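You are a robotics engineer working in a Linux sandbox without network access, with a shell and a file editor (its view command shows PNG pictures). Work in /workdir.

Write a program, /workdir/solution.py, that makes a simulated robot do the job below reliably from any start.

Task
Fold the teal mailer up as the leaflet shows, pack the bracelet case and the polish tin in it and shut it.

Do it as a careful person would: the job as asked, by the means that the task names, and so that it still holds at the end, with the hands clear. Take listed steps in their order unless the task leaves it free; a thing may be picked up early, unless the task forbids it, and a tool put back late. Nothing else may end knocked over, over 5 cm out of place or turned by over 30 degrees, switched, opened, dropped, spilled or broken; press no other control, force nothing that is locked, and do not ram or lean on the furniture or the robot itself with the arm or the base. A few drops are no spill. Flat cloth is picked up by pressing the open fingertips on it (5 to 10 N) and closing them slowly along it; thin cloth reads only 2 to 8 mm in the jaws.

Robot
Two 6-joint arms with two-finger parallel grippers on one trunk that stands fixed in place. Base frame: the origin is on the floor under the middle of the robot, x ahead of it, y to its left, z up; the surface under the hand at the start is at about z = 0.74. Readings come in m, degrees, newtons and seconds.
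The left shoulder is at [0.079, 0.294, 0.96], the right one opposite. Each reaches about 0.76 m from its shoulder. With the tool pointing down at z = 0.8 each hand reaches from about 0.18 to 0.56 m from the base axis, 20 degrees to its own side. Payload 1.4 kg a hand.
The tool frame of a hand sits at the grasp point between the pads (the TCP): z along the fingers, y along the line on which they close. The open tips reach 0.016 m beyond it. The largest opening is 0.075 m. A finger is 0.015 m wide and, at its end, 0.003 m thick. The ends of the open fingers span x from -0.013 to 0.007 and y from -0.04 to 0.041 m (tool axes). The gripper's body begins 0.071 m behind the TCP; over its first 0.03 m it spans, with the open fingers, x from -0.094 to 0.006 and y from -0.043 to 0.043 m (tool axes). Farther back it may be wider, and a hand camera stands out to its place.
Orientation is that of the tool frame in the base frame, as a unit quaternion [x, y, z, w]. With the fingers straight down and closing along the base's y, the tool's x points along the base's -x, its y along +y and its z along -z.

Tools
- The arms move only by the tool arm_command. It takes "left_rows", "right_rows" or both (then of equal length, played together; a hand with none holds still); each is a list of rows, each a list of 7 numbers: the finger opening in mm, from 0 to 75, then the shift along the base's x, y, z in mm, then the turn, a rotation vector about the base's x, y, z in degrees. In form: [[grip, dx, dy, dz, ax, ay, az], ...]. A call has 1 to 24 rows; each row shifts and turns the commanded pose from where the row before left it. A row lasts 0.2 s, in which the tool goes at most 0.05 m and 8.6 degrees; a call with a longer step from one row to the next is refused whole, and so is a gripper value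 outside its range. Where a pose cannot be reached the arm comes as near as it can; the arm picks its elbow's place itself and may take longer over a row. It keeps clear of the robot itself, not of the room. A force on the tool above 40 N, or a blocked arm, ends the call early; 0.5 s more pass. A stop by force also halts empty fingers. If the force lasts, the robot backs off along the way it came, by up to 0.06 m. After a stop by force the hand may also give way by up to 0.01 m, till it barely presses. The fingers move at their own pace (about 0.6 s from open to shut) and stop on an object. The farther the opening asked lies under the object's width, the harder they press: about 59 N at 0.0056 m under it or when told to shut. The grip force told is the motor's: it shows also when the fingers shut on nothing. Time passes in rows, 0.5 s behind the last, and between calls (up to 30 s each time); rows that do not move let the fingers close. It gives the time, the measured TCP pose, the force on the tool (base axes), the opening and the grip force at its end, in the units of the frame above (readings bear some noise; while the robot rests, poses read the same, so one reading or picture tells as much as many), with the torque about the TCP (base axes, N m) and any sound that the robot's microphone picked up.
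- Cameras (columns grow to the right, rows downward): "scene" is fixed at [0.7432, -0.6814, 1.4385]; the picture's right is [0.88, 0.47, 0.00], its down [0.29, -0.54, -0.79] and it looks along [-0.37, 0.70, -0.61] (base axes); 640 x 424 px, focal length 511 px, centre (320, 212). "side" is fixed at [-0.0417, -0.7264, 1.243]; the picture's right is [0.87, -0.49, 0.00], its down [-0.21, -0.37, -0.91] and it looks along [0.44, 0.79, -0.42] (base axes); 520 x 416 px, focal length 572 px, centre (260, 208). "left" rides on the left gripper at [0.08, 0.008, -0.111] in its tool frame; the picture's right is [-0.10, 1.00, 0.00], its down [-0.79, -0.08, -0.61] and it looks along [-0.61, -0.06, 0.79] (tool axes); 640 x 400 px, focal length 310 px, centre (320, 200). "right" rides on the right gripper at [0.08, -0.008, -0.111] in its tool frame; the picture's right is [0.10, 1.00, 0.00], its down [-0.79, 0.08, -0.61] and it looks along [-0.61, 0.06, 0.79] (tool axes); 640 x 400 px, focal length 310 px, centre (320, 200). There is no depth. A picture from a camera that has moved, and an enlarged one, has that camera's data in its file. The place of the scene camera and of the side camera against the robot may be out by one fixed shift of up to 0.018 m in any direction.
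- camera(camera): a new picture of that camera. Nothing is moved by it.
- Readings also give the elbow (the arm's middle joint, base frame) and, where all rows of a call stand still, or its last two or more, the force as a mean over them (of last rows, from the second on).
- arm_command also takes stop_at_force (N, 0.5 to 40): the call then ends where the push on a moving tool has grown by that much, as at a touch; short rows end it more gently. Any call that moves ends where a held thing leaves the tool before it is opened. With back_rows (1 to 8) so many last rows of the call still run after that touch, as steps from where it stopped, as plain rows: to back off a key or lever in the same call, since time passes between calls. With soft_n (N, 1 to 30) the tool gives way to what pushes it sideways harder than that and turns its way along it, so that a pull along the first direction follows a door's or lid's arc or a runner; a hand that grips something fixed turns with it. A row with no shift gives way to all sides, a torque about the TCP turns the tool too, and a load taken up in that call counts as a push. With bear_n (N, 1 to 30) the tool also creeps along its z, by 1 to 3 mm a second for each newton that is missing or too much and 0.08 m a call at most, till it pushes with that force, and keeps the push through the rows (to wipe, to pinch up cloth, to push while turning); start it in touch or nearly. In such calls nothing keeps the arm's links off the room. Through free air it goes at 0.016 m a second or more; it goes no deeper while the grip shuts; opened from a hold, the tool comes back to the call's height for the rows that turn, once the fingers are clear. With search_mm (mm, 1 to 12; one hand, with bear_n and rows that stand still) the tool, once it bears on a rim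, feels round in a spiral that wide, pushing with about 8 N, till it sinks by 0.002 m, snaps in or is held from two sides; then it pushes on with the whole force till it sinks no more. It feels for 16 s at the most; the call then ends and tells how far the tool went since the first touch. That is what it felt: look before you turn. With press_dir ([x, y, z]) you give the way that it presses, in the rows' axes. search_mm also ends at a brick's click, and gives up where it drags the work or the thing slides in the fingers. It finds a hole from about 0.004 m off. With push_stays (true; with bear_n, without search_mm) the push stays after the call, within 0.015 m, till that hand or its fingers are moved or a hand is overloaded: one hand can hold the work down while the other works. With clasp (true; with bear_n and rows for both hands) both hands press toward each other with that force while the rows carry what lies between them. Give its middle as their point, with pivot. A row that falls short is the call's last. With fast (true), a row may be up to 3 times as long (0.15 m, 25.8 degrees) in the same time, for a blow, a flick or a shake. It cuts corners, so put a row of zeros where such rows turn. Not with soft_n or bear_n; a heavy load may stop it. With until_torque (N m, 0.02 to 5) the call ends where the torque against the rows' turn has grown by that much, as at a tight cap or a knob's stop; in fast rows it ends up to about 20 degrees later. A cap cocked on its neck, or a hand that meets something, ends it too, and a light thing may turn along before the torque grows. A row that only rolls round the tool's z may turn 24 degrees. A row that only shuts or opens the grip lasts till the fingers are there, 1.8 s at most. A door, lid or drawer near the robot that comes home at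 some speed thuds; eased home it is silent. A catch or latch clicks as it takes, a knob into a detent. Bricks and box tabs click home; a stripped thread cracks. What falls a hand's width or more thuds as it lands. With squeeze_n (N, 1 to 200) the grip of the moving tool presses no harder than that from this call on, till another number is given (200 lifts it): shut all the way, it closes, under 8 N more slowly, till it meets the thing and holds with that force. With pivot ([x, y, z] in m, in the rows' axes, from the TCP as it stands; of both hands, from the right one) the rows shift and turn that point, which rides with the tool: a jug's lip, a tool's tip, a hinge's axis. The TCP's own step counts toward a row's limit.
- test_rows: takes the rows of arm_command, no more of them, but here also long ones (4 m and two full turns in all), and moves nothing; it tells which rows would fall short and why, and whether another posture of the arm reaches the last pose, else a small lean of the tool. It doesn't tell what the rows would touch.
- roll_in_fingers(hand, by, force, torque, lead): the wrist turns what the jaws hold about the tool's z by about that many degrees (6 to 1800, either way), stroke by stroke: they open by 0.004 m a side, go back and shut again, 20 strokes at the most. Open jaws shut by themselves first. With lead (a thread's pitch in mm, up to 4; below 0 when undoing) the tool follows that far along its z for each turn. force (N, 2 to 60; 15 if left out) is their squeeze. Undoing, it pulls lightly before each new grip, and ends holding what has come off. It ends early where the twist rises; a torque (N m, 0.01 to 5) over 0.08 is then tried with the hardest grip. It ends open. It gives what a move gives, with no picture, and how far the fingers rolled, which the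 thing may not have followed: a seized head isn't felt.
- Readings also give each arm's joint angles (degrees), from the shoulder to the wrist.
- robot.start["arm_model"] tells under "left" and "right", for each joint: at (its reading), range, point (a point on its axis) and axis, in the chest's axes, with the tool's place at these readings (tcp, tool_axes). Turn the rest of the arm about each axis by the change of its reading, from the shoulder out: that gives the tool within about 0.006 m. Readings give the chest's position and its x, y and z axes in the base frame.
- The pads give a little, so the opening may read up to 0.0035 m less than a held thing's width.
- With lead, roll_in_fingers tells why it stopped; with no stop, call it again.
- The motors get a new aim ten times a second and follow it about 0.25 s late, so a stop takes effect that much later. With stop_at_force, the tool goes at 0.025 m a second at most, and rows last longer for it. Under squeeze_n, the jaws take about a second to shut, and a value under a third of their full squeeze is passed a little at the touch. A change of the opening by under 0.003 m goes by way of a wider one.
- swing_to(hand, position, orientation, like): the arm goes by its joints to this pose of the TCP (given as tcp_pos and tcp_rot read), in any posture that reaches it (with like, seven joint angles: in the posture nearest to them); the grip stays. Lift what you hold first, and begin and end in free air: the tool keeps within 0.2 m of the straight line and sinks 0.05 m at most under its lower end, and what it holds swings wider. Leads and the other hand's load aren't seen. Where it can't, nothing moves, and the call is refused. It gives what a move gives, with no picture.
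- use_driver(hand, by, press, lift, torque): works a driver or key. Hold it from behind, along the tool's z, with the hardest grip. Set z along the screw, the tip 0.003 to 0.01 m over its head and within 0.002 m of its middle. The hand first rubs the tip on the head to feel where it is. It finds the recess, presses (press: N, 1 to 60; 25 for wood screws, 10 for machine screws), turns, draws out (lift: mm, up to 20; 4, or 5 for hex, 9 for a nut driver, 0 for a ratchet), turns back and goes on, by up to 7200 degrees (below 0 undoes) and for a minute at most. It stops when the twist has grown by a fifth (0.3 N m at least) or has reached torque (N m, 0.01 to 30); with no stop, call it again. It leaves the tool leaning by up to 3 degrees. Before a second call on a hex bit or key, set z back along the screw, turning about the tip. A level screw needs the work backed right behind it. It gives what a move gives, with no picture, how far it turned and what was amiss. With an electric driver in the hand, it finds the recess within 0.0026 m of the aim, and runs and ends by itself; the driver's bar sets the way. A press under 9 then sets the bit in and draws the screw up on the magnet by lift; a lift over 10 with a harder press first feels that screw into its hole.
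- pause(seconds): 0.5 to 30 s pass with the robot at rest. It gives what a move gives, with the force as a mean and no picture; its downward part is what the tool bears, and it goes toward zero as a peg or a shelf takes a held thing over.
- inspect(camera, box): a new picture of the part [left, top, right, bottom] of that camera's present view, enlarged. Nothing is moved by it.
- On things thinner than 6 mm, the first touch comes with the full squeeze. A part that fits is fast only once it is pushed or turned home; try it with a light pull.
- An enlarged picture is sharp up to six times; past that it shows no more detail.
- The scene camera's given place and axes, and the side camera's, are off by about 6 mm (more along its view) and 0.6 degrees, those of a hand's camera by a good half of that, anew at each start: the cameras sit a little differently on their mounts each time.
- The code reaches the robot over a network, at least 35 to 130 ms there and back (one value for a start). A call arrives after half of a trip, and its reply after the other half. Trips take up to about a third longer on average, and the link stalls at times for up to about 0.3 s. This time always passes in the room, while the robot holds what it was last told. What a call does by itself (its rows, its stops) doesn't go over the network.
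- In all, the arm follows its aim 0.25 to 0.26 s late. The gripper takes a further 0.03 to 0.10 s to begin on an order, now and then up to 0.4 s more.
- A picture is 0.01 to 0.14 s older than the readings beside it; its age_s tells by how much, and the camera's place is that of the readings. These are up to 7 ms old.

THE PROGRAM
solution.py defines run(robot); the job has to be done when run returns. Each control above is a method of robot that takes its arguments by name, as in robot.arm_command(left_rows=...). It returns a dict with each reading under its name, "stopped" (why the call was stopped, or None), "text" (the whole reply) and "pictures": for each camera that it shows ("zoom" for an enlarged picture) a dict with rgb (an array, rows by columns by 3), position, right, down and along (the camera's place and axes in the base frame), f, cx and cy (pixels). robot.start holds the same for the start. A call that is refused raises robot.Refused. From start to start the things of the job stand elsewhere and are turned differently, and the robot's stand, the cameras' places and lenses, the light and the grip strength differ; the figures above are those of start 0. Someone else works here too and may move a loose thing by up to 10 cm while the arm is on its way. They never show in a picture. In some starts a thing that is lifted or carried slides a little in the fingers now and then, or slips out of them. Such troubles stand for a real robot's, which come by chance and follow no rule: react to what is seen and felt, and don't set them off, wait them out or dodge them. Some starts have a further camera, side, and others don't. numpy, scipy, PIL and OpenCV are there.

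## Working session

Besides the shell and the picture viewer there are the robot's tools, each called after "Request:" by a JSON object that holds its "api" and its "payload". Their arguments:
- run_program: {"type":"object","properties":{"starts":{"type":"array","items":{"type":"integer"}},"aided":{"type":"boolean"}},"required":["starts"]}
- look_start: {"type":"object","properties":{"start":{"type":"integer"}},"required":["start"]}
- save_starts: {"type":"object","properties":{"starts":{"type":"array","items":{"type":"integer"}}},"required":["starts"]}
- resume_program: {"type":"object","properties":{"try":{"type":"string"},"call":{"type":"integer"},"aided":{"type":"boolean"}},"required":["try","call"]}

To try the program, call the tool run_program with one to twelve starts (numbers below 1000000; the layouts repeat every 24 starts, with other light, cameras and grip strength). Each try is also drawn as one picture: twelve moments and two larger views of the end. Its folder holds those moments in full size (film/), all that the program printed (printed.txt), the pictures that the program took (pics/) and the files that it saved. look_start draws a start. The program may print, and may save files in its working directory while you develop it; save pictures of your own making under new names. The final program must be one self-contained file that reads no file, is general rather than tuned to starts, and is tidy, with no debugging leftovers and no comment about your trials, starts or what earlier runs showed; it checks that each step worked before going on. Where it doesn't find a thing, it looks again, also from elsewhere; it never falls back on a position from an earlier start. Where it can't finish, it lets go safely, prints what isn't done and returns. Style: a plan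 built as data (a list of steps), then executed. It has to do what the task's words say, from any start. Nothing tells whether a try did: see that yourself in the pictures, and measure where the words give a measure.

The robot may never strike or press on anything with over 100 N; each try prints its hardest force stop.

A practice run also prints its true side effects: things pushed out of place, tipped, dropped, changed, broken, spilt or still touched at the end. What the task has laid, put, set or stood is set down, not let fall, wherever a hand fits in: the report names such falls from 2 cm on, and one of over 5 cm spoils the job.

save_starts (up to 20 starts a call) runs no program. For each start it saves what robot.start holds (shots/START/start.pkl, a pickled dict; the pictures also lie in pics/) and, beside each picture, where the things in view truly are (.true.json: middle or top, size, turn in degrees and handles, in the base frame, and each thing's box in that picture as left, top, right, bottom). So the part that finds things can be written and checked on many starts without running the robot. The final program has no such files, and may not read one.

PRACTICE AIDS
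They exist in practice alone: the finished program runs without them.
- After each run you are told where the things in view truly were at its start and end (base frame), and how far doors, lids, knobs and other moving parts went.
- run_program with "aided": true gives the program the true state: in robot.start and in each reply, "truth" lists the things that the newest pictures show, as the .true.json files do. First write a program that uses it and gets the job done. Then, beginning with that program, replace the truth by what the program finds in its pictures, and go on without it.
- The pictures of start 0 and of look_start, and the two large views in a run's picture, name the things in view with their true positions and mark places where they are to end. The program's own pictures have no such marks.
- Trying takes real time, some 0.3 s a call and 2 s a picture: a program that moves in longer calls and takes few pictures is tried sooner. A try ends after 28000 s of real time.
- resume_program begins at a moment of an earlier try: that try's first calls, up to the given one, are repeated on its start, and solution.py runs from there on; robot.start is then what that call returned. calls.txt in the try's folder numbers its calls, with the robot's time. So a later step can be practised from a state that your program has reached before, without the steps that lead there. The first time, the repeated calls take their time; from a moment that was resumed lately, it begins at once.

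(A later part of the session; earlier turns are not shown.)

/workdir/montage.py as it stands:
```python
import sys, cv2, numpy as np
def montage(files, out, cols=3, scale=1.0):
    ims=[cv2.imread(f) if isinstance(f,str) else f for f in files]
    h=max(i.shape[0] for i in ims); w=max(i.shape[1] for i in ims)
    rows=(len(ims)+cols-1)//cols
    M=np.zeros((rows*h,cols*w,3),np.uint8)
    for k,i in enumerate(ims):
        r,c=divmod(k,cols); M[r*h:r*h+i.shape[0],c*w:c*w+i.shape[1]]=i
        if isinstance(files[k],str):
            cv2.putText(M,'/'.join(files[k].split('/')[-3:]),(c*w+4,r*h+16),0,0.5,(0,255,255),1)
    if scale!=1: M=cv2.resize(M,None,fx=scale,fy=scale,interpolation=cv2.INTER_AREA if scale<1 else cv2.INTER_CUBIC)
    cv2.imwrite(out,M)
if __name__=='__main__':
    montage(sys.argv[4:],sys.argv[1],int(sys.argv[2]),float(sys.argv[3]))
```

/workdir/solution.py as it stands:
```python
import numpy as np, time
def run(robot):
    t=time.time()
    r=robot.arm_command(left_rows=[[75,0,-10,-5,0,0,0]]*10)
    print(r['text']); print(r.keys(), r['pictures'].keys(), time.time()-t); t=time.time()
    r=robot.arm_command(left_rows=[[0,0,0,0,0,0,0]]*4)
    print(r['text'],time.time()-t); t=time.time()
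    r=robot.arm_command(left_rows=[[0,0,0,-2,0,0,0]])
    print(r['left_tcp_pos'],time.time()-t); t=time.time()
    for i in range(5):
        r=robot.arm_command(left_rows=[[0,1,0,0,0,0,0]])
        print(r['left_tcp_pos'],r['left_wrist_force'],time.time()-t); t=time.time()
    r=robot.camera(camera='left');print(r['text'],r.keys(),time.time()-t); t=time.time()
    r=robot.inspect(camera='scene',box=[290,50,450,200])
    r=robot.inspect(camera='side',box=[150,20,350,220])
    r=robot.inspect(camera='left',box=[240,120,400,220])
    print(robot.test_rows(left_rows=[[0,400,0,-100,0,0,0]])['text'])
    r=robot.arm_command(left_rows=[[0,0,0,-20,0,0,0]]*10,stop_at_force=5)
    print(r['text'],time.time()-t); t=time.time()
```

Request:
{"api": "run_program", "payload": {"starts": [0]}}

```text
start 0: the program ran to its end; ended at 16 s after 14 calls; force stops 0; side effects: post mailer right front ear is still touched; picture: runs/005_start0/film.png
truly, at the start (base frame, m): teal mailer middle [0.433, 0.014, 0.741], turned 171.0 degrees; bracelet case middle [0.419, 0.403, 0.748], turned 59.0 degrees; teal mailer inside top [0.433, 0.013, 0.742], turned 171.0 degrees; polish tin middle [0.448, -0.279, 0.75], turned -34.0 degrees; teal mailer right front ear middle [0.334, 0.122, 0.741], turned to -0.0 degrees (shut 90.0, open 0.0); teal mailer inner wall middle [0.457, 0.166, 0.741], turned to -0.0 degrees (shut 90.0, open 0.0); teal mailer wall top middle [0.452, 0.136, 0.741], turned to -0.0 degrees (shut 90.0, open 0.0); teal mailer front wall middle [0.447, 0.106, 0.741], turned to -0.0 degrees (shut 90.0, open 0.0); teal mailer right side middle [0.32, 0.031, 0.741], turned to -0.0 degrees (shut 90.0, open 0.0); teal mailer left front ear middle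 [0.56, 0.087, 0.741], turned to -0.0 degrees (shut 90.0, open 0.0); copper face plate middle [0.45, -0.6, 0.747], turned -90.0 degrees; teal mailer right back ear middle [0.306, -0.059, 0.741], turned to 0.0 degrees (shut 90.0, open 0.0); teal mailer lid flap middle [0.393, -0.251, 0.741], turned to -0.0 degrees (shut 90.0, open 0.0); teal mailer back wall middle [0.419, -0.078, 0.741], turned to -0.0 degrees (shut 90.0, open 0.0); teal mailer left side middle [0.547, -0.004, 0.741], turned to 0.0 degrees (shut 90.0, open 0.0); teal mailer right lid wing middle [0.302, -0.155, 0.741], turned to 0.0 degrees (shut 90.0, open 0.0)
truly, at the end (base frame, m): teal mailer middle [0.433, 0.014, 0.741], turned 171.0 degrees; bracelet case middle [0.419, 0.403, 0.748], turned 59.0 degrees; teal mailer inside top [0.433, 0.013, 0.742], turned 171.0 degrees; polish tin middle [0.448, -0.279, 0.75], turned -34.0 degrees; teal mailer right front ear middle [0.334, 0.122, 0.741], turned to 0.0 degrees (shut 90.0, open 0.0); teal mailer right side middle [0.32, 0.031, 0.741], turned to 0.0 degrees (shut 90.0, open 0.0); teal mailer front wall middle [0.447, 0.106, 0.741], turned to 0.0 degrees (shut 90.0, open 0.0); teal mailer wall top middle [0.452, 0.136, 0.741], turned to -0.0 degrees (shut 90.0, open 0.0); teal mailer inner wall middle [0.457, 0.166, 0.741], turned to -0.0 degrees (shut 90.0, open 0.0); teal mailer right back ear middle [0.306, -0.059, 0.741], turned to -0.0 degrees (shut 90.0, open 0.0); teal mailer back wall middle [0.419, -0.078, 0.741], turned to -0.0 degrees (shut 90.0, open 0.0); teal mailer left front ear middle [0.56, 0.087, 0.741], turned to 0.0 degrees (shut 90.0, open 0.0); teal mailer left side middle [0.547, -0.004, 0.741], turned to 0.0 degrees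 (shut 90.0, open 0.0); teal mailer right lid wing middle [0.302, -0.155, 0.741], turned to 0.0 degrees (shut 90.0, open 0.0); teal mailer left back ear middle [0.532, -0.094, 0.741], turned to -0.0 degrees (shut 90.0, open 0.0); teal mailer lid middle [0.406, -0.167, 0.741], turned to 0.0 degrees (shut 90.0, open 0.0)
truly, parts that move: teal mailer right front ear turns from 90 (shut) to 0 (open) degrees: -0 at the start, -0 to -0 on the way, 0 at the end; teal mailer inner wall turns from 90 (shut) to 0 (open) degrees: -0 at the start, -0 to -0 on the way, -0 at the end; teal mailer wall top turns from 90 (shut) to 0 (open) degrees: -0 at the start, -0 to -0 on the way, -0 at the end; teal mailer front wall turns from 90 (shut) to 0 (open) degrees: -0 at the start, -0 to -0 on the way, 0 at the end; teal mailer right side turns from 90 (shut) to 0 (open) degrees: -0 at the start, -0 to -0 on the way, 0 at the end; teal mailer left front ear turns from 90 (shut) to 0 (open) degrees: -0 at the start, -0 to -0 on the way, 0 at the end; teal mailer right back ear turns from 90 (shut) to 0 (open) degrees: 0 at the start, 0 to 0 on the way, -0 at the end; teal mailer lid flap turns from 90 (shut) to 0 (open) degrees: -0 at the start, -0 to -0 on the way, -0 at the end
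s z of", 'chest position', 'chest axes', 'pictures']) dict_keys([]) 2.565234422683716
time: 4.4
left_tcp_pos: [0.3431, 0.0955, 0.9016]
left_tcp_rot: [0.0, 1.0, 0.002, 0.001]
left_wrist_force: [-0.5, 1.0, -0.1]
left_mean force: [-1.26, 0.95, -0.15]
left_wrist_torque: [-0.01, 0.01, -0.02]
left_width: 0.0
left_grasp_force: 35.0
left_joint angles: [32.1, 26.9, 0.0, 89.1, 64.0, 90.2, 32.1]
left_elbow: [0.1765, 0.2258, 1.1922]
right_tcp_pos: [0.2724, -0.4459, 0.9734]
right_tcp_rot: [0.001, 1.0, -0.007, 0.001]
right_wrist_force: [-0.7, 1.0, 0.2]
right_mean force: [-0.12, 0.12, -0.23]
right_wrist_torque: [0.0, 0.0, 0.02]
right_width: 0.075
right_grasp_force: 0.1
right_joint angles: [-29.3, 4.6, 0.0, 101.3, 73.7, 90.7, -29.1]
right_elbow: [0.0965, -0.3201, 1.2251]
left joints allow a turn about the tool's z of: [160.0, -80.0]
chest position: [-0.0001, 0.0001, 0.9601]
chest axes: [[1.0, 0.0, 0.0], [0.0, 1.0, 0.0], [0.0, 0.0, 1.0]] 2.017009735107422
[0.3434, 0.0953, 0.9012] 0.9158666133880615
[0.3437, 0.0955, 0.9013] [-1.1, -0.1, 1.1] 1.4618439674377441
[0.3443, 0.0948, 0.8993] [-2.5, 0.7, -0.7] 0.7823925018310547
[0.3457, 0.0952, 0.8989] [-5.8, 3.2, -1.3] 0.797818660736084
[0.3456, 0.0949, 0.899] [-2.4, 0.4, -0.1] 0.7062990665435791
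[0.3479, 0.0945, 0.8992] [-0.1, -0.8, 1.0] 0.7281515598297119
taken dict_keys(['stopped', 'text', 'taken', 'pictures']) 0.9065234661102295
left hand would fall short: row 1 (row 1: joint 4 at its end (1 is at the shoulder); short by 0.266 m and 0.0 degrees; no clear posture reaches the last pose from here)
time: 16.4
left_tcp_pos: [0.3506, 0.0929, 0.759]
left_tcp_rot: [0.001, 1.0, 0.0, 0.003]
left_wrist_force: [1.0, 0.0, 1.0]
left_wrist_torque: [0.04, 0.04, 0.0]
left_width: 0.0
left_grasp_force: 34.7
left_joint angles: [31.8, 41.7, 0.0, 100.7, 37.3, 90.2, 31.7]
left_elbow: [0.2254, 0.1965, 1.1613]
right_tcp_pos: [0.2724, -0.4459, 0.9734]
right_tcp_rot: [0.001, 1.0, -0.007, 0.001]
right_wrist_force: [0.5, 0.0, -0.2]
right_wrist_torque: [0.01, 0.04, 0.06]
right_width: 0.075
right_grasp_force: 0.0
right_joint angles: [-29.3, 4.6, 0.0, 101.3, 73.7, 90.7, -29.1]
right_elbow: [0.0965, -0.3201, 1.2251]
left joints allow a turn about the tool's z of: [160.0, -80.0]
chest position: [-0.0001, 0.0001, 0.9601]
chest axes: [[1.0, 0.0, 0.0], [0.0, 1.0, 0.0], [0.0, 0.0, 1.0]]
stopped in row 8 (left hand): the force on the tool changed by as much as was asked; the commanded pose now lies on the row's line, as far along as the tool got 8.694080352783203
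```

```bash
cd /workdir; d=$(ls -d runs/*|tail -1); ls $d/pics; cat $d/calls.txt
```

```text
000_left.json
000_left.png
000_right.json
000_right.png
000_scene.json
000_scene.png
000_side.json
000_side.png
010_left.json
010_left.png
011_zoom.json
011_zoom.png
012_zoom.json
012_zoom.png
013_zoom.json
013_zoom.png
1 2.6 s arm_command
2 4.4 s arm_command
3 5.2 s arm_command
4 6.0 s arm_command
5 6.8 s arm_command
6 7.6 s arm_command
7 8.4 s arm_command
8 9.2 s arm_command
9 9.3 s camera
10 9.4 s inspect
11 9.5 s inspect
12 9.6 s inspect
13 9.6 s test_rows
14 16.4 s arm_command
```

```bash
cd /workdir; d=runs/005_start0; head -c 2500 $d/printed.txt | grep -a -v '^right' | head -20; python3 montage.py pics/m.png 2 1 $d/pics/01?_*.png
```

```text
time: 2.6
left_tcp_pos: [0.3423, 0.0965, 0.902]
left_tcp_rot: [0.001, 1.0, 0.002, -0.001]
left_wrist_force: [-1.1, 1.7, -0.6]
left_wrist_torque: [-0.02, 0.03, -0.03]
left_width: 0.0748
left_grasp_force: 0.1
left_joint angles: [32.0, 26.7, 0.0, 89.3, 64.1, 90.1, 31.9]
left_elbow: [0.1763, 0.2255, 1.1958]
left joints allow a turn about the tool's z of: [160.0, -80.0]
chest position: [-0.0001, 0.0001, 0.9601]
chest axes: [[1.0, 0.0, 0.0], [0.0, 1.0, 0.0], [0.0, 0.0, 1.0]]
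dict_keys(['stopped', 'text', 'time', 'left_tcp_pos', 'left_tcp_rot', 'left_wrist_force', 'left_wrist_torque', 'left_width', 'left_grasp_force', 'left_joint angles', 'left_elbow', 'right_tcp_pos', 'right_tcp_rot', 'right_wrist_force', 'right_wrist_torque', 'right_width', 'right_grasp_force', 'right_joint angles', 'right_elbow', "left joints allow a turn about the tool's z of", 'chest position', 'chest axes', 'pictures']) dict_keys([]) 2.565234422683716
time: 4.4
left_tcp_pos: [0.3431, 0.0955, 0.9016]
left_tcp_rot: [0.0, 1.0, 0.002, 0.001]
left_wrist_force: [-0.5, 1.0, -0.1]
left_mean force: [-1.26, 0.95, -0.15]
left_wrist_torque: [-0.01, 0.01, -0.02]
left_width: 0.0
```

View /workdir/pics/m.png

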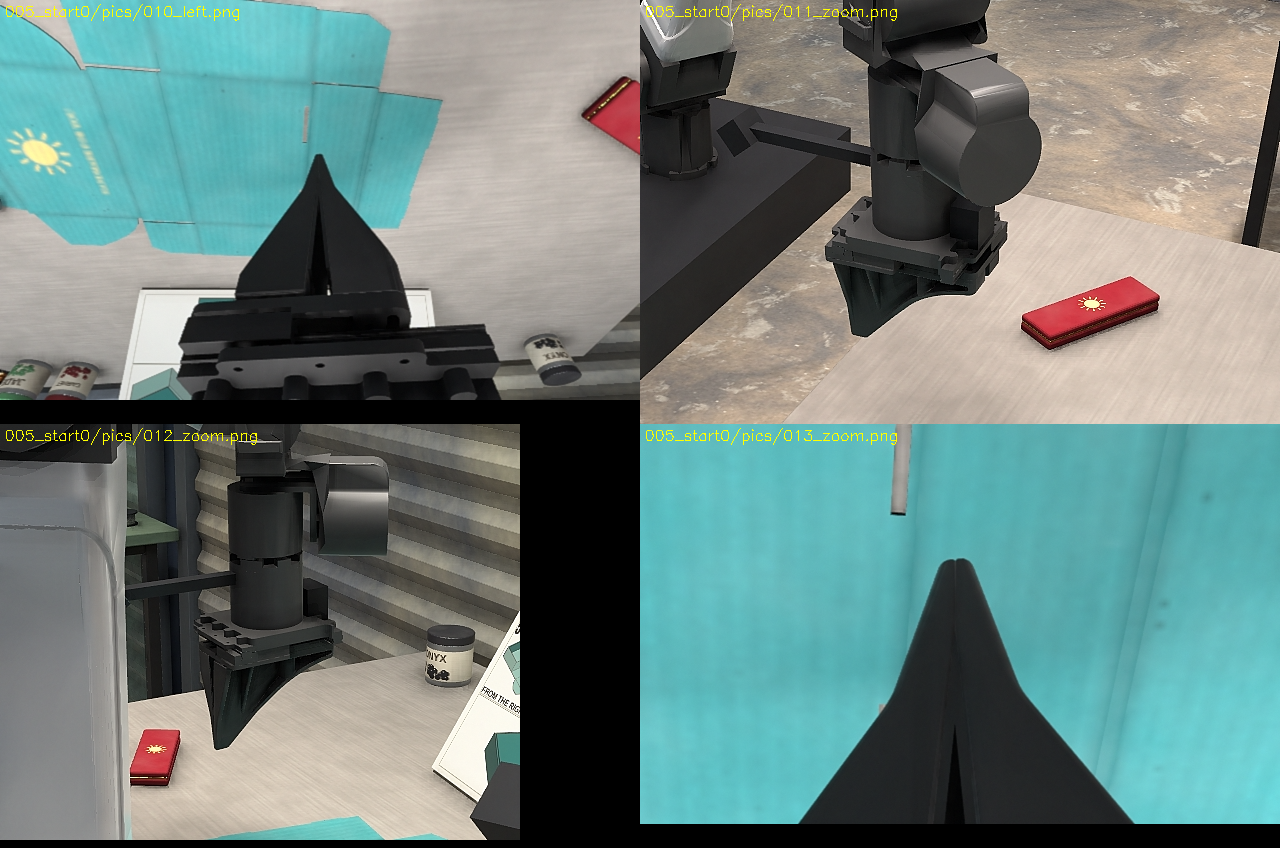

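View /workdir/runs/005_start0/film.png

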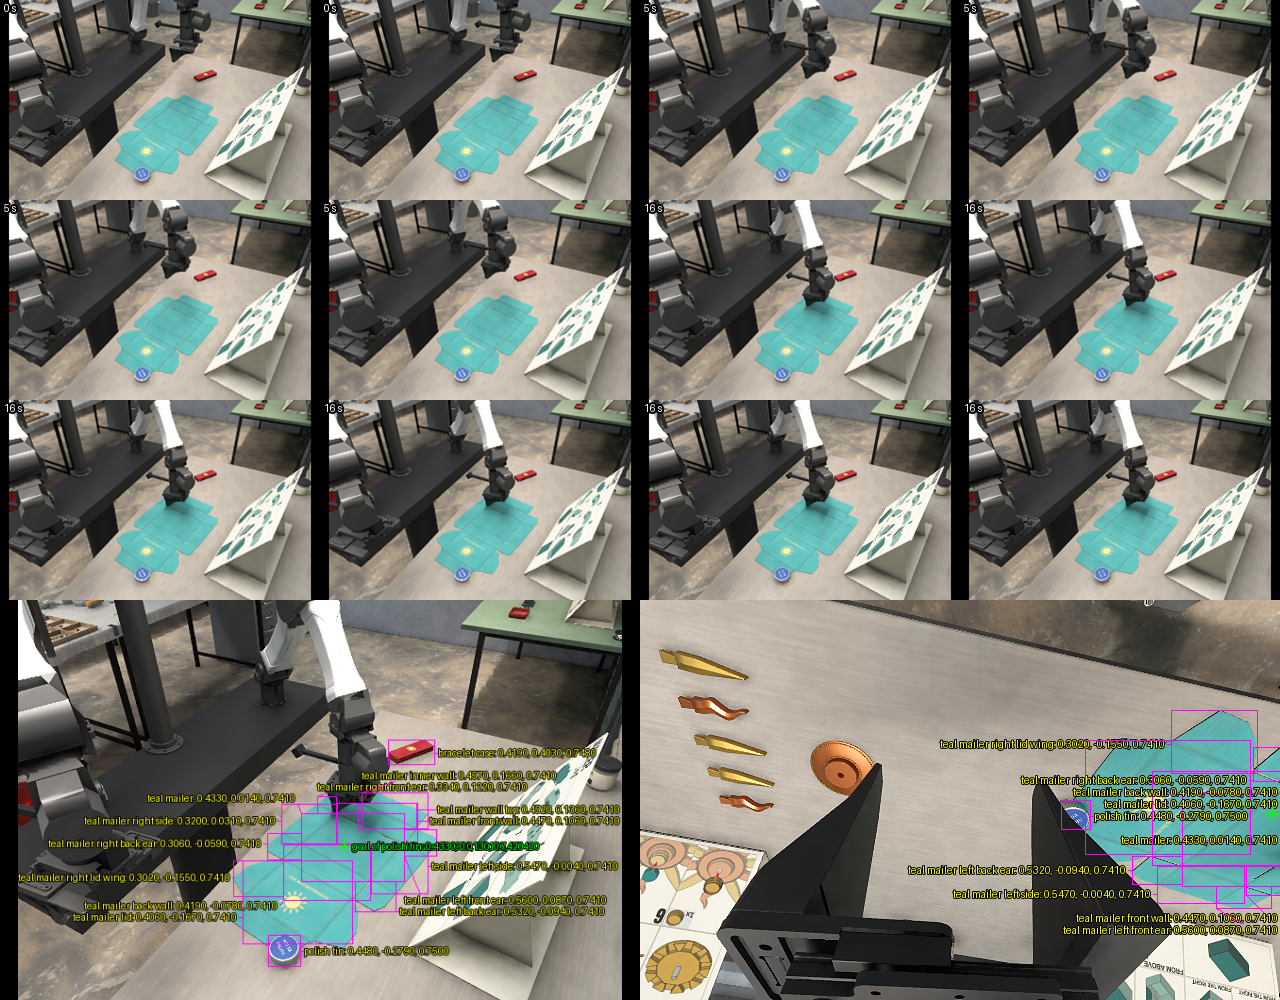

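```bash
mkdir -p /workdir/dev; cd /workdir/dev; cat > base.py <<'E'
import numpy as np
import cv2
from scipy.spatial.transform import Rotation as Rot
from scipy.optimize import least_squares

def rv(v): return Rot.from_rotvec(np.radians(v)).as_matrix()
def logd(R): return np.degrees(Rot.from_matrix(R).as_rotvec())
def unit(v):
    v=np.asarray(v,float); return v/np.linalg.norm(v)
def T(R=np.eye(3),p=(0,0,0)):
    M=np.eye(4); M[:3,:3]=R; M[:3,3]=p; return M
def inv(M): return T(M[:3,:3].T,-M[:3,:3].T@M[:3,3])
def ap(M,P): return np.asarray(P,float)@M[:3,:3].T+M[:3,3]
DOWN=np.diag([-1.,1,-1])
TIP=np.array([-1.,0,16])
def lerp(A,B,s):
    return T(rv(s*logd(B[:3,:3]@A[:3,:3].T))@A[:3,:3],A[:3,3]+s*(B[:3,3]-A[:3,3]))

class Arm:
    def __init__(s,side,start):
        s.side=side; m=start['arm_model'][side]; k=[0,1,3,4,5,6]
        s.at=np.array(m['at'])[k]; s.range=np.array(m['range'])[k]; s.axis=np.array(m['axis'])[k]
        chest=T(np.array(start['chest axes']).T,np.array(start['chest position'])*1000)
        s.point=ap(chest,np.array(m['point'])[k]*1000); s.axis=s.axis@chest[:3,:3].T
        s.axis/=np.linalg.norm(s.axis,axis=1)[:,None]
        s.read(start); s.home=s.pose.copy(); s.cmd=s.pose.copy(); s.grip=75.
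    def read(s,r):
        n=s.side
        s.pose=T(Rot.from_quat(r[n+'_tcp_rot']).as_matrix(),np.array(r[n+'_tcp_pos'])*1000)
        s.q=np.array(r[n+'_joint angles'])[[0,1,3,4,5,6]]
        s.force=np.array(r.get(n+'_mean force',r[n+'_wrist_force'])); s.width=r[n+'_width']*1000
    def chain(s,q):
        M=np.eye(4); ax=[];pt=[]
        for a,p,d in zip(s.axis,s.point,q-s.at):
            ax.append(M[:3,:3]@a); pt.append(ap(M,p))
            R=cv2.Rodrigues(a*np.radians(d))[0]; M=M@T(R,p-R@p)
        return M@s.home,np.array(ax),np.array(pt)
    def fk(s,q): return s.chain(q)[0]
    def ik(s,G,q=None):
        q=(s.q if q is None else q).copy()
        for _ in range(40):
            M,ax,pt=s.chain(q)
            e=np.r_[G[:3,3]-M[:3,3],200*cv2.Rodrigues(G[:3,:3]@M[:3,:3].T)[0].ravel()]
            if np.abs(e).max()<.05: break
            J=np.c_[np.cross(ax,M[:3,3]-pt),200*ax].T
            d=np.degrees(np.linalg.solve(J.T@J+25*np.eye(6),J.T@e))
            q=q+d*min(1,25/np.abs(d).max())
        margin=np.minimum(q-s.range[:,0],s.range[:,1]-q).min()
        return q,(margin if np.abs(e).max()<1 else -np.abs(e).max()-50)

class Bot:
    def __init__(s,robot):
        s.r=robot; s.arms={n:Arm(n,robot.start) for n in('left','right')}; s.L=s.arms['left']; s.R=s.arms['right']; s.last=robot.start; s.n=0
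    def call(s,name,**k):
        r=getattr(s.r,name)(**k); s.n+=1
        if 'left_tcp_pos' in r:
            s.last=r
            for a in s.arms.values(): a.read(r)
        return r
    def rows(s,arm,way,step=35,turn=8):
        out=[]; cur=arm.cmd; g=arm.grip
        for w in way:
            G,g2=w if isinstance(w,tuple) else (w,g)
            n=max(1,int(np.ceil(max(np.linalg.norm(G[:3,3]-cur[:3,3])/step,np.linalg.norm(logd(G[:3,:3]@cur[:3,:3].T))/turn))))
            for i in range(n): out.append([float(g+(g2-g)*(i+1)/n),*map(float,(G[:3,3]-cur[:3,3])/n),*map(float,logd(G[:3,:3]@cur[:3,:3].T)/n)])
            cur=G; g=g2
        return out
    def play(s,rows,**k):
        n=max(len(v) for v in rows.values())
        for a,v in rows.items(): v+= [[v[-1][0],0,0,0,0,0,0]]*(n-len(v))
        for i in range(0,n,24):
            r=s.call('arm_command',**{a.side+'_rows':v[i:i+24] for a,v in rows.items()},**k)
            for a,v in rows.items():
                for w in v[i:i+24]: a.cmd=T(rv(w[4:])@a.cmd[:3,:3],a.cmd[:3,3]+w[1:4]); a.grip=w[0]
            if r['stopped']:
                print('  stopped:',r['stopped'][:150])
                for a in rows: a.cmd=a.pose.copy()
                return r
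        return r
    def go(s,ways,step=35,turn=8,**k):
        return s.play({a:s.rows(a,w if isinstance(w,list) else [w],step,turn) for a,w in ways.items()},**k)
    def pic(s,name,box=None):
        r=s.call('camera',camera=name) if box is None else s.call('inspect',camera=name,box=[int(b) for b in box])
        return Cam(list(r['pictures'].values())[0],r.get('truth'))

class Cam:
    def __init__(s,p,truth=None):
        s.rgb=p['rgb']; s.f=p['f']; s.c=np.array([p['cx'],p['cy']])-.5; s.truth=truth
        U,_,V=np.linalg.svd(np.array([p['right'],p['down'],p['along']],float).T)
        s.pose=T(U@V,np.array(p['position'])*1000)
    def px(s,P,pose=None):
        q=ap(inv(s.pose if pose is None else pose),P); return s.c+s.f*q[...,:2]/np.maximum(q[...,2:],1)
    def ray(s,px,pose=None):
        px=np.asarray(px,float); return np.concatenate([(px-s.c)/s.f,np.ones(px.shape[:-1]+(1,))],-1)@(s.pose if pose is None else pose)[:3,:3].T
    def hit(s,px,z,pose=None):
        pose=s.pose if pose is None else pose
        d=s.ray(px,pose); return pose[:3,3]+d*((z-pose[2,3])/np.minimum(d[...,2:],-1e-6))

def tool(tip,yaw=0,pitch=0,roll=0):
    R=rv([0,0,yaw])@rv([0,pitch,0])@rv([roll,0,0])@DOWN
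    return T(R,np.asarray(tip,float)-R@TIP)
E
cat > e1.py <<'E'
import pickle
def run(robot):
    b=Bot(robot); data=[]
    P=[((420,0,880),0,0,0),((380,0,830),0,0,0),((380,0,780),0,0,0),((400,0,800),40,0,0),((400,0,800),-40,0,0),((420,0,800),0,-25,0),((380,0,800),0,25,0),((400,0,800),0,0,30),((400,0,800),0,0,-30),((430,0,800),-80,0,0),((500,0,800),70,0,0),((500,0,850),0,20,0),((380,0,780),0,0,0)]
    for a,sg in((b.L,1),(b.R,-1)):
        for tip,y,p,r in P:
            G=tool(tip,y*sg,p,r*sg); q,m=a.ik(G)
            if m<2: print('skip',tip,y,p,r,m); continue
            b.go({a:G}); c=b.pic(a.side)
            print(a.side,b.n,np.round(a.pose[:3,3]-G[:3,3],1),np.round(logd(a.pose[:3,:3]@G[:3,:3].T),1),np.round(a.fk(a.q)[:3,3]-a.pose[:3,3],1),a.q,a.force)
            data.append((a.side,b.n,a.q,a.pose))
        b.go({a:tool((330,330*sg,930))})
    pickle.dump(data,open('data.pkl','wb'))
    b.pic('scene',[215,190,455,380])
    for box in ([215,260,335,380],[280,280,400,380],[330,230,455,340],[330,190,455,280],[255,190,375,290]): b.pic('scene',box)
E
cat > mk.sh <<'E'
#!/bin/bash
cd /workdir/dev; cat "$@" > ../solution.py; python3 -m py_compile ../solution.py
E
chmod +x mk.sh; ./mk.sh base.py e1.py
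```

```text
(no output)
```

Request:
{"api": "run_program", "payload": {"starts": [0,24]}}

```text
start 0: the program ran to its end; ended at 43 s after 40 calls; force stops 0; side effects: none; picture: runs/006_start0/film.png
truly, at the start (base frame, m): teal mailer middle [0.433, 0.014, 0.741], turned 171.0 degrees; bracelet case middle [0.419, 0.403, 0.748], turned 59.0 degrees; teal mailer inside top [0.433, 0.013, 0.742], turned 171.0 degrees; polish tin middle [0.448, -0.279, 0.75], turned -34.0 degrees; teal mailer right front ear middle [0.334, 0.122, 0.741], turned to -0.0 degrees (shut 90.0, open 0.0); teal mailer inner wall middle [0.457, 0.166, 0.741], turned to -0.0 degrees (shut 90.0, open 0.0); teal mailer wall top middle [0.452, 0.136, 0.741], turned to -0.0 degrees (shut 90.0, open 0.0); teal mailer front wall middle [0.447, 0.106, 0.741], turned to -0.0 degrees (shut 90.0, open 0.0); teal mailer right side middle [0.32, 0.031, 0.741], turned to -0.0 degrees (shut 90.0, open 0.0); teal mailer left front ear middle [0.56, 0.087, 0.741], turned to -0.0 degrees (shut 90.0, open 0.0); copper face plate middle [0.45, -0.6, 0.747], turned -90.0 degrees; teal mailer right back ear middle [0.306, -0.059, 0.741], turned to 0.0 degrees (shut 90.0, open 0.0); teal mailer lid flap middle [0.393, -0.251, 0.741], turned to -0.0 degrees (shut 90.0, open 0.0); teal mailer back wall middle [0.419, -0.078, 0.741], turned to -0.0 degrees (shut 90.0, open 0.0); teal mailer left side middle [0.547, -0.004, 0.741], turned to 0.0 degrees (shut 90.0, open 0.0); teal mailer right lid wing middle [0.302, -0.155, 0.741], turned to 0.0 degrees (shut 90.0, open 0.0)
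truly, at the end (base frame, m): teal mailer middle [0.433, 0.014, 0.741], turned 171.0 degrees; bracelet case middle [0.419, 0.403, 0.748], turned 59.0 degrees; teal mailer inside top [0.433, 0.013, 0.742], turned 171.0 degrees; polish tin middle [0.448, -0.279, 0.75], turned -34.0 degrees; teal mailer lid flap middle [0.393, -0.251, 0.741], turned to -0.0 degrees (shut 90.0, open 0.0); teal mailer right lid wing middle [0.302, -0.155, 0.741], turned to 0.0 degrees (shut 90.0, open 0.0); teal mailer lid middle [0.406, -0.167, 0.741], turned to 0.0 degrees (shut 90.0, open 0.0); teal mailer inner wall middle [0.457, 0.166, 0.741], turned to -0.0 degrees (shut 90.0, open 0.0); teal mailer right front ear middle [0.334, 0.122, 0.741], turned to -0.0 degrees (shut 90.0, open 0.0); teal mailer wall top middle [0.452, 0.136, 0.741], turned to -0.0 degrees (shut 90.0, open 0.0); teal mailer left lid wing middle [0.508, -0.186, 0.741], turned to 0.0 degrees (shut 90.0, open 0.0); teal mailer front wall middle [0.447, 0.106, 0.741], turned to -0.0 degrees (shut 90.0, open 0.0); teal mailer back wall middle [0.419, -0.078, 0.741], turned to -0.0 degrees (shut 90.0, open 0.0); teal mailer right back ear middle [0.306, -0.059, 0.741], turned to 0.0 degrees (shut 90.0, open 0.0); copper face plate middle [0.45, -0.6, 0.747], turned -90.0 degrees; teal mailer right side middle [0.32, 0.031, 0.741], turned to -0.0 degrees (shut 90.0, open 0.0)
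truly, parts that move: teal mailer right front ear turns from 90 (shut) to 0 (open) degrees: -0 at the start, -0 to -0 on the way, -0 at the end; teal mailer inner wall turns from 90 (shut) to 0 (open) degrees: -0 at the start, -0 to -0 on the way, -0 at the end; teal mailer wall top turns from 90 (shut) to 0 (open) degrees: -0 at the start, -0 to -0 on the way, -0 at the end; teal mailer front wall turns from 90 (shut) to 0 (open) degrees: -0 at the start, -0 to -0 on the way, -0 at the end; teal mailer right side turns from 90 (shut) to 0 (open) degrees: -0 at the start, -0 to -0 on the way, -0 at the end; teal mailer left front ear turns from 90 (shut) to 0 (open) degrees: -0 at the start, -0 to -0 on the way, -0 at the end; teal mailer right back ear turns from 90 (shut) to 0 (open) degrees: 0 at the start, 0 to 0 on the way, 0 at the end; teal mailer lid flap turns from 90 (shut) to 0 (open) degrees: -0 at the start, -0 to -0 on the way, -0 at the end
skip (420, 0, 880) 0 0 0 -2.3794594571312047
left 2 [0.7 0.8 0.6] [-0.1 -0.1 -0.1] [-0.6  0.2 -0.1] [39.5 49.8 63.9 66.2 90.  39.4] [-7.2  6.  -1.2]
left 4 [ 2.3 -0.2  2.9] [-0.2 -0.2  0. ] [0.4 0.  0.2] [39.4 53.3 68.5 57.8 90.  39.4] [ 1.4 -1.5  2.7]
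left 6 [ 0.9 -1.4 -3.1] [ 0.1  0.1 -0.3] [0.  0.5 0. ] [36.2 50.5 70.5 59.3 90.  75.9] [ 2.9 -1.8 -0.7]
left 8 [ 1.2 -0.2  1.5] [-0.2 -0.2  0.5] [-0.3 -0.2 -0.2] [41.2 59.3 52.9 67.6 89.9  1.7] [ 6.4 -4.6 -0.2]
left 10 [ 0.4 -0.8 -2.2] [ 0.   0.4 -0.2] [0.1 0.3 0.3] [ 42.9  40.3  89.2  31.9 106.4  40. ] [-0.5  1.2 -1. ]
skip (380, 0, 800) 0 25 0 -68.2767850258532
skip (400, 0, 800) 0 0 30 -79.28113461224643
left 12 [ 0.4 -1.5  1.2] [-0.  -0.1  0.1] [ 0.1 -0.2  0.5] [28.8 42.2 91.2 30.8 64.1 32.6] [-5.5  2.7  0.8]
left 14 [ 0.2 -0.6  1.9] [-0.   0.2  0.7] [0.1 0.2 0.4] [ 42.1  64.9  41.9  73.3  89.8 -37.2] [-7.2  7.9 -0.2]
skip (500, 0, 800) 70 0 0 -5.781456002354815
skip (500, 0, 850) 0 20 0 -142.36153412121854
left 16 [-0.6  0.1 -3. ] [ 0.2  0.6 -0.2] [0.7 0.2 0.5] [39.5 54.2 68.3 58.  89.8 39.3] [ 6.8 -7.  -1.4]
skip (420, 0, 880) 0 0 0 -2.463805819897715
right 19 [-0.5 -1.1  0.8] [-0.1 -0.1  0. ] [-0.4  0.3 -0.3] [39.6 49.8 63.9 66.4 90.1 39.6] [-5.5 -5.4 -0.4]
right 21 [1.8 1.5 3.3] [ 0.1 -0.3  0. ] [0.1 0.1 0.2] [39.6 53.4 68.2 58.1 90.1 39.7] [-1.2 -0.8  1.6]
right 23 [-2.7  2.5 -2.2] [-0.2  0.4  0.5] [-0.3  0.3 -0.2] [36.6 50.2 70.9 59.4 89.9 76.1] [ 5.3  3.8 -1.2]
right 25 [1.3 0.1 0. ] [ 0.3 -0.  -0.5] [0.5 0.  0.2] [41.1 59.3 53.1 67.3 89.9  1.6] [ 7.5  5.9 -0.2]
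right 27 [ 0.5 -0.1 -1.9] [0.  0.4 0. ] [0.2 0.1 0.2] [ 42.8  40.2  89.3  31.9 106.4  40.1] [ 5.1  4.  -0.2]
skip (380, 0, 800) 0 25 0 -68.2334793562544
skip (400, 0, 800) 0 0 30 -79.27372424748809
right 29 [-1.2  0.4  1.5] [-0.2  0.1 -0.2] [-0.   0.3 -0.4] [28.8 42.1 91.4 31.1 64.2 32.5] [-2.6 -0.1 -0.1]
right 31 [ 0.5 -0.   2.4] [ 0.3 -0.  -0.6] [ 0.   0.6 -0.3] [ 42.1  64.   43.6  72.1  89.8 -37.4] [-7.6 -7.8 -0.7]
skip (500, 0, 800) 70 0 0 -5.947545339361653
skip (500, 0, 850) 0 20 0 -144.69165808139894
right 33 [-0.9  0.5 -1.6] [0.  0.2 0.3] [-0.4 -0.6 -0.5] [39.6 53.7 69.1 57.5 89.8 39.4] [ 3.7  4.1 -0.5]

start 24: the program ran to its end; ended at 42 s after 40 calls; force stops 0; side effects: none; picture: runs/006_start24/film.png
truly, at the start (base frame, m): teal mailer middle [0.433, 0.014, 0.741], turned 171.0 degrees; bracelet case middle [0.42, 0.403, 0.748], turned 59.0 degrees; teal mailer inside top [0.433, 0.012, 0.742], turned 171.0 degrees; polish tin middle [0.448, -0.28, 0.75], turned -34.0 degrees; teal mailer right lid wing middle [0.302, -0.155, 0.741], turned to 0.0 degrees (shut 90.0, open 0.0); teal mailer right back ear middle [0.306, -0.06, 0.741], turned to 0.0 degrees (shut 90.0, open 0.0); teal mailer lid middle [0.405, -0.167, 0.741], turned to 0.0 degrees (shut 90.0, open 0.0); teal mailer back wall middle [0.419, -0.079, 0.741], turned to -0.0 degrees (shut 90.0, open 0.0); teal mailer right front ear middle [0.334, 0.121, 0.741], turned to -0.0 degrees (shut 90.0, open 0.0); teal mailer right side middle [0.32, 0.031, 0.741], turned to -0.0 degrees (shut 90.0, open 0.0); teal mailer lid flap middle [0.392, -0.251, 0.741], turned to -0.0 degrees (shut 90.0, open 0.0); teal mailer front wall middle [0.448, 0.106, 0.741],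 turned to -0.0 degrees (shut 90.0, open 0.0); teal mailer wall top middle [0.452, 0.136, 0.741], turned to -0.0 degrees (shut 90.0, open 0.0); teal mailer inner wall middle [0.457, 0.166, 0.741], turned to -0.0 degrees (shut 90.0, open 0.0); teal mailer left lid wing middle [0.508, -0.186, 0.741], turned to 0.0 degrees (shut 90.0, open 0.0); teal mailer left back ear middle [0.532, -0.094, 0.741], turned to 0.0 degrees (shut 90.0, open 0.0)
truly, at the end (base frame, m): teal mailer middle [0.433, 0.014, 0.741], turned 171.0 degrees; bracelet case middle [0.42, 0.403, 0.748], turned 59.0 degrees; teal mailer inside top [0.433, 0.012, 0.742], turned 171.0 degrees; polish tin middle [0.448, -0.28, 0.75], turned -34.0 degrees; teal mailer lid flap middle [0.392, -0.251, 0.741], turned to -0.0 degrees (shut 90.0, open 0.0); teal mailer right lid wing middle [0.302, -0.155, 0.741], turned to 0.0 degrees (shut 90.0, open 0.0); teal mailer lid middle [0.405, -0.167, 0.741], turned to 0.0 degrees (shut 90.0, open 0.0); teal mailer right front ear middle [0.334, 0.121, 0.741], turned to -0.0 degrees (shut 90.0, open 0.0); teal mailer inner wall middle [0.457, 0.166, 0.741], turned to -0.0 degrees (shut 90.0, open 0.0); teal mailer left lid wing middle [0.508, -0.186, 0.741], turned to 0.0 degrees (shut 90.0, open 0.0); teal mailer wall top middle [0.452, 0.136, 0.741], turned to -0.0 degrees (shut 90.0, open 0.0); teal mailer front wall middle [0.448, 0.106, 0.741], turned to -0.0 degrees (shut 90.0, open 0.0); teal mailer back wall middle [0.419, -0.079, 0.741], turned to -0.0 degrees (shut 90.0, open 0.0); teal mailer right back ear middle [0.306, -0.06, 0.741], turned to 0.0 degrees (shut 90.0, open 0.0); copper face plate middle [0.45, -0.6, 0.747], turned -90.0 degrees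; teal mailer right side middle [0.32, 0.031, 0.741], turned to -0.0 degrees (shut 90.0, open 0.0)
truly, parts that move: teal mailer right lid wing turns from 90 (shut) to 0 (open) degrees: 0 at the start, 0 to 0 on the way, 0 at the end; teal mailer right back ear turns from 90 (shut) to 0 (open) degrees: 0 at the start, 0 to 0 on the way, 0 at the end; teal mailer lid turns from 90 (shut) to 0 (open) degrees: 0 at the start, 0 to 0 on the way, 0 at the end; teal mailer back wall turns from 90 (shut) to 0 (open) degrees: -0 at the start, -0 to -0 on the way, -0 at the end; teal mailer right front ear turns from 90 (shut) to 0 (open) degrees: -0 at the start, -0 to -0 on the way, -0 at the end; teal mailer right side turns from 90 (shut) to 0 (open) degrees: -0 at the start, -0 to -0 on the way, -0 at the end; teal mailer lid flap turns from 90 (shut) to 0 (open) degrees: -0 at the start, -0 to -0 on the way, -0 at the end; teal mailer front wall turns from 90 (shut) to 0 (open) degrees: -0 at the start, -0 to -0 on the way, -0 at the end
skip (420, 0, 880) 0 0 0 -2.3591888984068845
left 2 [-2.   6.5  6.4] [-0.3  0.1  0.2] [-0.4  0.1 -0.1] [39.  47.9 66.  65.9 89.7 39.2] [-6.4  5.8 -1.4]
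left 4 [-2.7  2.7  6.1] [-0.6 -0.1 -0.1] [-0.1 -0.1  0.4] [39.4 51.5 71.1 56.9 89.6 39.3] [0.2 0.4 0.2]
left 6 [-1.3  1.2 -0.4] [ 0.1  0.1 -0.3] [-0.3  0.  -0.2] [36.1 49.3 72.1 58.7 90.  75.8] [ 5.1 -3.3 -0.9]
left 8 [-0.9  3.2  4. ] [-0.1 -0.2 13.7] [ 0.  -0.1 -0.4] [39.9 57.6 55.6 66.6 90.  13.6] [-1.6  2.9 -0.2]
left 10 [-0.9  2.9  0. ] [-5.4  0.3 11.7] [-0.   0.6 -0. ] [ 41.8  37.8  93.2  30.  106.3  52.1] [-0.9 -0.1  0.6]
skip (380, 0, 800) 0 25 0 -69.10161122550738
skip (400, 0, 800) 0 0 30 -80.34087057550636
left 12 [-2.6  3.5  2.7] [ 0.5  6.4 11.7] [-0.2 -0.1 -0.2] [27.6 40.8 94.5 29.6 64.3 44.4] [ 2.4 -1.7 -0.7]
left 14 [-4.1  3.4  3.9] [-2.7  2.3 21.5] [-0.2 -0.1  0.2] [ 39.5  63.9  43.2  72.2  86.5 -18.9] [-4.1  3.1 -1.5]
skip (500, 0, 800) 70 0 0 -5.99677060781849
skip (500, 0, 850) 0 20 0 -144.19743418092946
left 16 [-5.8  3.8  1.1] [-2.4 -1.2 21.1] [-0.3 -0.   0.3] [38.1 46.3 81.9 49.1 89.3 59.1] [ 2.5 -2.5 -0.3]
skip (420, 0, 880) 0 0 0 -2.122813262333267
right 19 [-0.5 -3.  -1.5] [ 0.1  0.5 -0.1] [ 0.2 -0.2  0.1] [39.2 49.9 64.3 66.1 89.7 39.3] [-7.1 -6.  -2.1]
right 21 [1.3 0.  1.2] [ 0.5 -0.1 -0.1] [-0.3 -0.   0.5] [39.4 53.1 69.3 57.2 89.7 39.4] [1.4 0.  1. ]
right 23 [-0.7  0.7 -3.1] [-0.   0.3  0.4] [-0.1 -0.1  0.4] [36.2 50.  71.4 58.8 89.8 75.9] [-5.6 -3.9  0.7]
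right 25 [ 1.1 -0.7  1.2] [ 0.  -0.1 -0.3] [ 0.5 -0.2  0.7] [41.1 59.2 53.  67.6 90.   1.5] [-2.  -3.2  0.2]
right 27 [ 1.  -0.4 -2.1] [-0.   0.5  0.2] [-0.  -0.4  0.5] [ 42.7  40.3  89.1  32.1 106.3  39.8] [ 2.9  2.1 -0.8]
skip (380, 0, 800) 0 25 0 -67.97731014954223
skip (400, 0, 800) 0 0 30 -79.04550204249114
right 29 [-0.3 -0.   0.4] [-0.5 -0.1 -0.1] [-0.   0.3  0.7] [28.8 42.1 91.4 30.9 64.4 32.5] [-1.6 -0.1  0.8]
right 31 [ 0.3 -0.   1.6] [ 0.3  0.1 -0.7] [ 0.5 -0.4  0.5] [ 42.   64.2  43.3  72.3  89.7 -37.3] [-7.9 -7.1 -0.3]
skip (500, 0, 800) 70 0 0 -6.14441998801496
skip (500, 0, 850) 0 20 0 -144.1995946812001
right 33 [-1.4  0.7 -2.5] [0.  0.3 0.5] [-0.2 -0.1 -0. ] [39.7 53.9 68.9 57.5 89.7 39.2] [-4.2 -3.4 -0.4]
```

```bash
cd /workdir; ls runs; ls runs/*start24
```

```text
003_start5
004_start8
005_start0
006_start0
006_start24
calls.txt
data.pkl
film
film.png
pics
printed.txt
solution.py
```

```bash
cd /workdir/dev; cat > vis0.py <<'E'
HALF=np.array([(0,-182.6),(32.5,-182.6),(34,-185),(63,-185),(64.5,-182.6),(82.5,-182.6),(83.5,-121.7),(87,-120.7),(133,-120.7),(141.5,-103),(141.5,-62.2),(143,-62.2),(143,62.2),(141.5,62.2),(141.5,103),(133,120.7),(87,120.7),(85,124),(94,126),(103,131),(112,140),(120,151),(128,165),(135,182),(135,219),(82.3,240),(80,243.5),(68,292.5),(0,292.5)])
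def teal(rgb):
    x=cv2.GaussianBlur(rgb.astype(np.float32),(0,0),.7)
    r,g,b=x[...,0],x[...,1],x[...,2]
    return (np.minimum(g,b*1.1)-r)/(g+25), x.max(2)
def sample(im,px):
    p=px.reshape(-1,2).astype(np.float32); n=len(p); p=np.r_[p,np.zeros((-n%1000,2),np.float32)].reshape(-1,1000,2)
    return cv2.remap(im,p[...,0],p[...,1],cv2.INTER_LINEAR,borderValue=0).ravel()[:n].reshape(px.shape[:-1])
def outline(half,step=4):
    poly=np.r_[half,half[-2:0:-1]*[-1,1]]; P=[];N=[]
    for a,b in zip(poly,np.roll(poly,-1,0)):
        l=np.linalg.norm(b-a)
        if l<6: continue
        n=int(l/step); t=(np.arange(n)+.5)/n
        P+=list(a+np.outer(t,b-a)); N+=[np.array([b[1]-a[1],a[0]-b[0]])/l]*n
    return np.c_[P,np.full(len(P),.8)],np.c_[N,np.zeros(len(N))]
def edges(cam,C,P,N,rng):
    if not hasattr(cam,'t'): cam.t,cam.v=teal(cam.rgb)
    p=cam.px(P,C); tg=cam.px(P+np.cross(N,[0,0,1]),C)-p; n=np.c_[tg[:,1],-tg[:,0]]; n/=np.linalg.norm(n,axis=1)[:,None]+1e-9
    n*=np.sign(((cam.px(P+N,C)-p)*n).sum(1))[:,None]
    s=np.arange(-rng-4,rng+4.01,.5); X=p[:,None]+s[None,:,None]*n[:,None]
    t=sample(cam.t,X); v=sample(cam.v,X)
    d=t[:,4:-12]-t[:,12:-4]; k=(d-.002*np.abs(s[8:-8])).argmax(1)+8; i=np.arange(len(p))
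    hi=t[i,k-7]; lo=t[i,k+7]
    ok=(hi>.17)&(lo<.1)&(v[i,k+7]>.6*v[i,k-7])&(v[i,k+8]>0)
    w=t[i[:,None],k[:,None]+np.arange(-7,8)]
    off=s[k]+(np.clip((w-lo[:,None])/(hi-lo+1e-6)[:,None],0,1).sum(1)-7.5)*.5
    return ok,p+off[:,None]*n,n
def nudge(x,c): return T(np.eye(3),c+x[3:])@T(rv(x[:3]))@T(np.eye(3),-c)
def pnp(cam,C,P,N,rngs=(30,20,10,5,3),prior=(5,20)):
    C0=C; x=np.zeros(6); c=C[:3,3]+150*C[:3,2]
    for rng in rngs:
        ok,e,n=edges(cam,C,P,N,rng)
        f=lambda x: np.r_[((cam.px(P[ok],nudge(x,c)@C0)-e[ok])*n[ok]).sum(1),x[:3]/prior[0],x[3:]/prior[1]]
        r=least_squares(f,x,loss='cauchy',f_scale=rng/4); x=r.x; C=nudge(x,c)@C0
    return C,ok,e,n,r.fun[:-6]
E
cat > off.py <<'E'
import json,pickle,glob,sys
np.set_printoptions(precision=1,suppress=True,linewidth=200)
def load(fn):
    fn=fn[:-4] if fn.endswith('.png') else fn
    p=json.load(open(fn+'.json')); p['rgb']=cv2.imread(fn+'.png')[...,::-1].copy(); return Cam(p)
E
cat > a1.py <<'E'
for f in 'base vis0 off'.split(): exec(open(f'/workdir/dev/{f}.py').read())
d='/workdir/runs/006_start0'
B=T(rv([0,0,171.2]),[433.3,13.9,740.8])
P,N=outline(HALF)
ims=[]
for fn in sorted(glob.glob(d+'/pics/03[5-9]_zoom.png')+glob.glob(d+'/pics/040_zoom.png')):
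    cam=load(fn); C,ok,e,n,res=pnp(cam,inv(B)@cam.pose,P,N,(40,30,20,10,8),(.3,5))
    print(fn[-12:],ok.sum(),res.std(),(B@C)[:3,3]-cam.pose[:3,3],logd((B@C)[:3,:3]@cam.pose[:3,:3].T))
    if not ims: D=B@C@inv(cam.pose)
    k=3; U,V=np.meshgrid(np.arange(-160*k,160*k)/k,np.arange(305*k,-195*k,-1)/k)
    px=cam.px(np.stack([U,V,U*0+.8],-1),inv(B)@D@cam.pose).astype('f')
    ims.append(cv2.remap(cam.rgb[...,::-1],px[...,0],px[...,1],cv2.INTER_CUBIC))
a=ims[0]
for i in ims[1:]:
    m=cv2.erode((i.sum(2)>0).astype('u1'),np.ones((9,9)))>0; a[m]=i[m]
poly=np.r_[HALF,HALF[-2:0:-1]*[-1,1]]
cv2.polylines(a,[np.int32(np.c_[(poly[:,0]+160)*k,(305-poly[:,1])*k]*8)],True,(0,0,255),1,cv2.LINE_AA,3)
cv2.imwrite('/workdir/pics/m.png',a)
E
python3 a1.py
```

```text
Traceback (most recent call last):
  File "/workdir/dev/a1.py", line 13, in <module>
    a=ims[0]
      ~~~^^^
IndexError: list index out of range
```

View /workdir/pics/m.png

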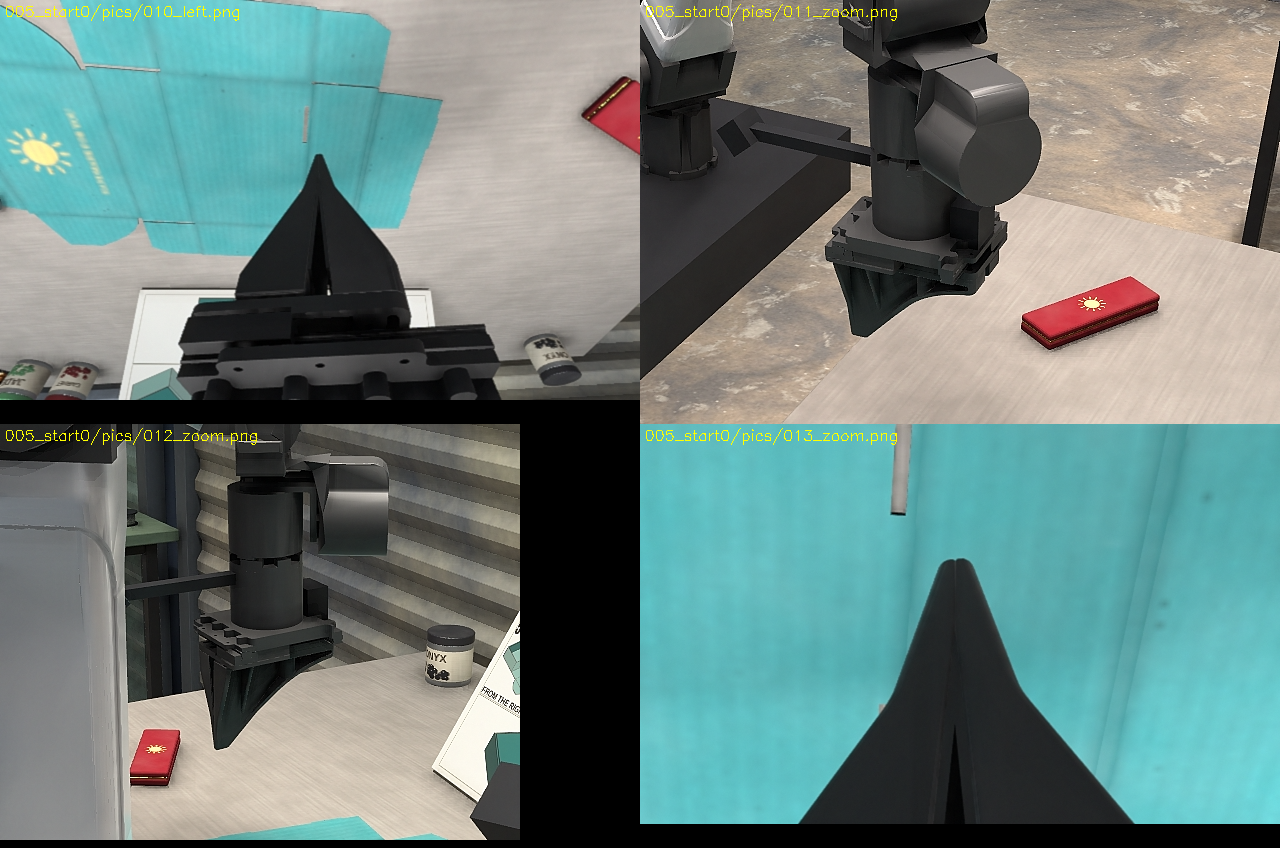

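```bash
cd /workdir; ls runs/006_start0/pics | grep png | tr '\n' ' '; ls runs/006_start0; tail -8 runs/006_start0/calls.txt
```

```text
000_left.png 000_right.png 000_scene.png 000_side.png 002_left.png 004_left.png 007_left.png 009_left.png 011_left.png 014_left.png 016_left.png 019_left.png 023_right.png 025_right.png 027_right.png 030_right.png 032_right.png 034_right.png 037_right.png 039_right.png 042_zoom.png 043_zoom.png 044_zoom.png 045_zoom.png 046_zoom.png 047_zoom.png calls.txt
data.pkl
film
film.png
pics
printed.txt
solution.py
33 39.6 s camera
34 42.4 s arm_command
35 42.5 s inspect
36 42.6 s inspect
37 42.7 s inspect
38 42.8 s inspect
39 42.9 s inspect
40 43.0 s inspect
```

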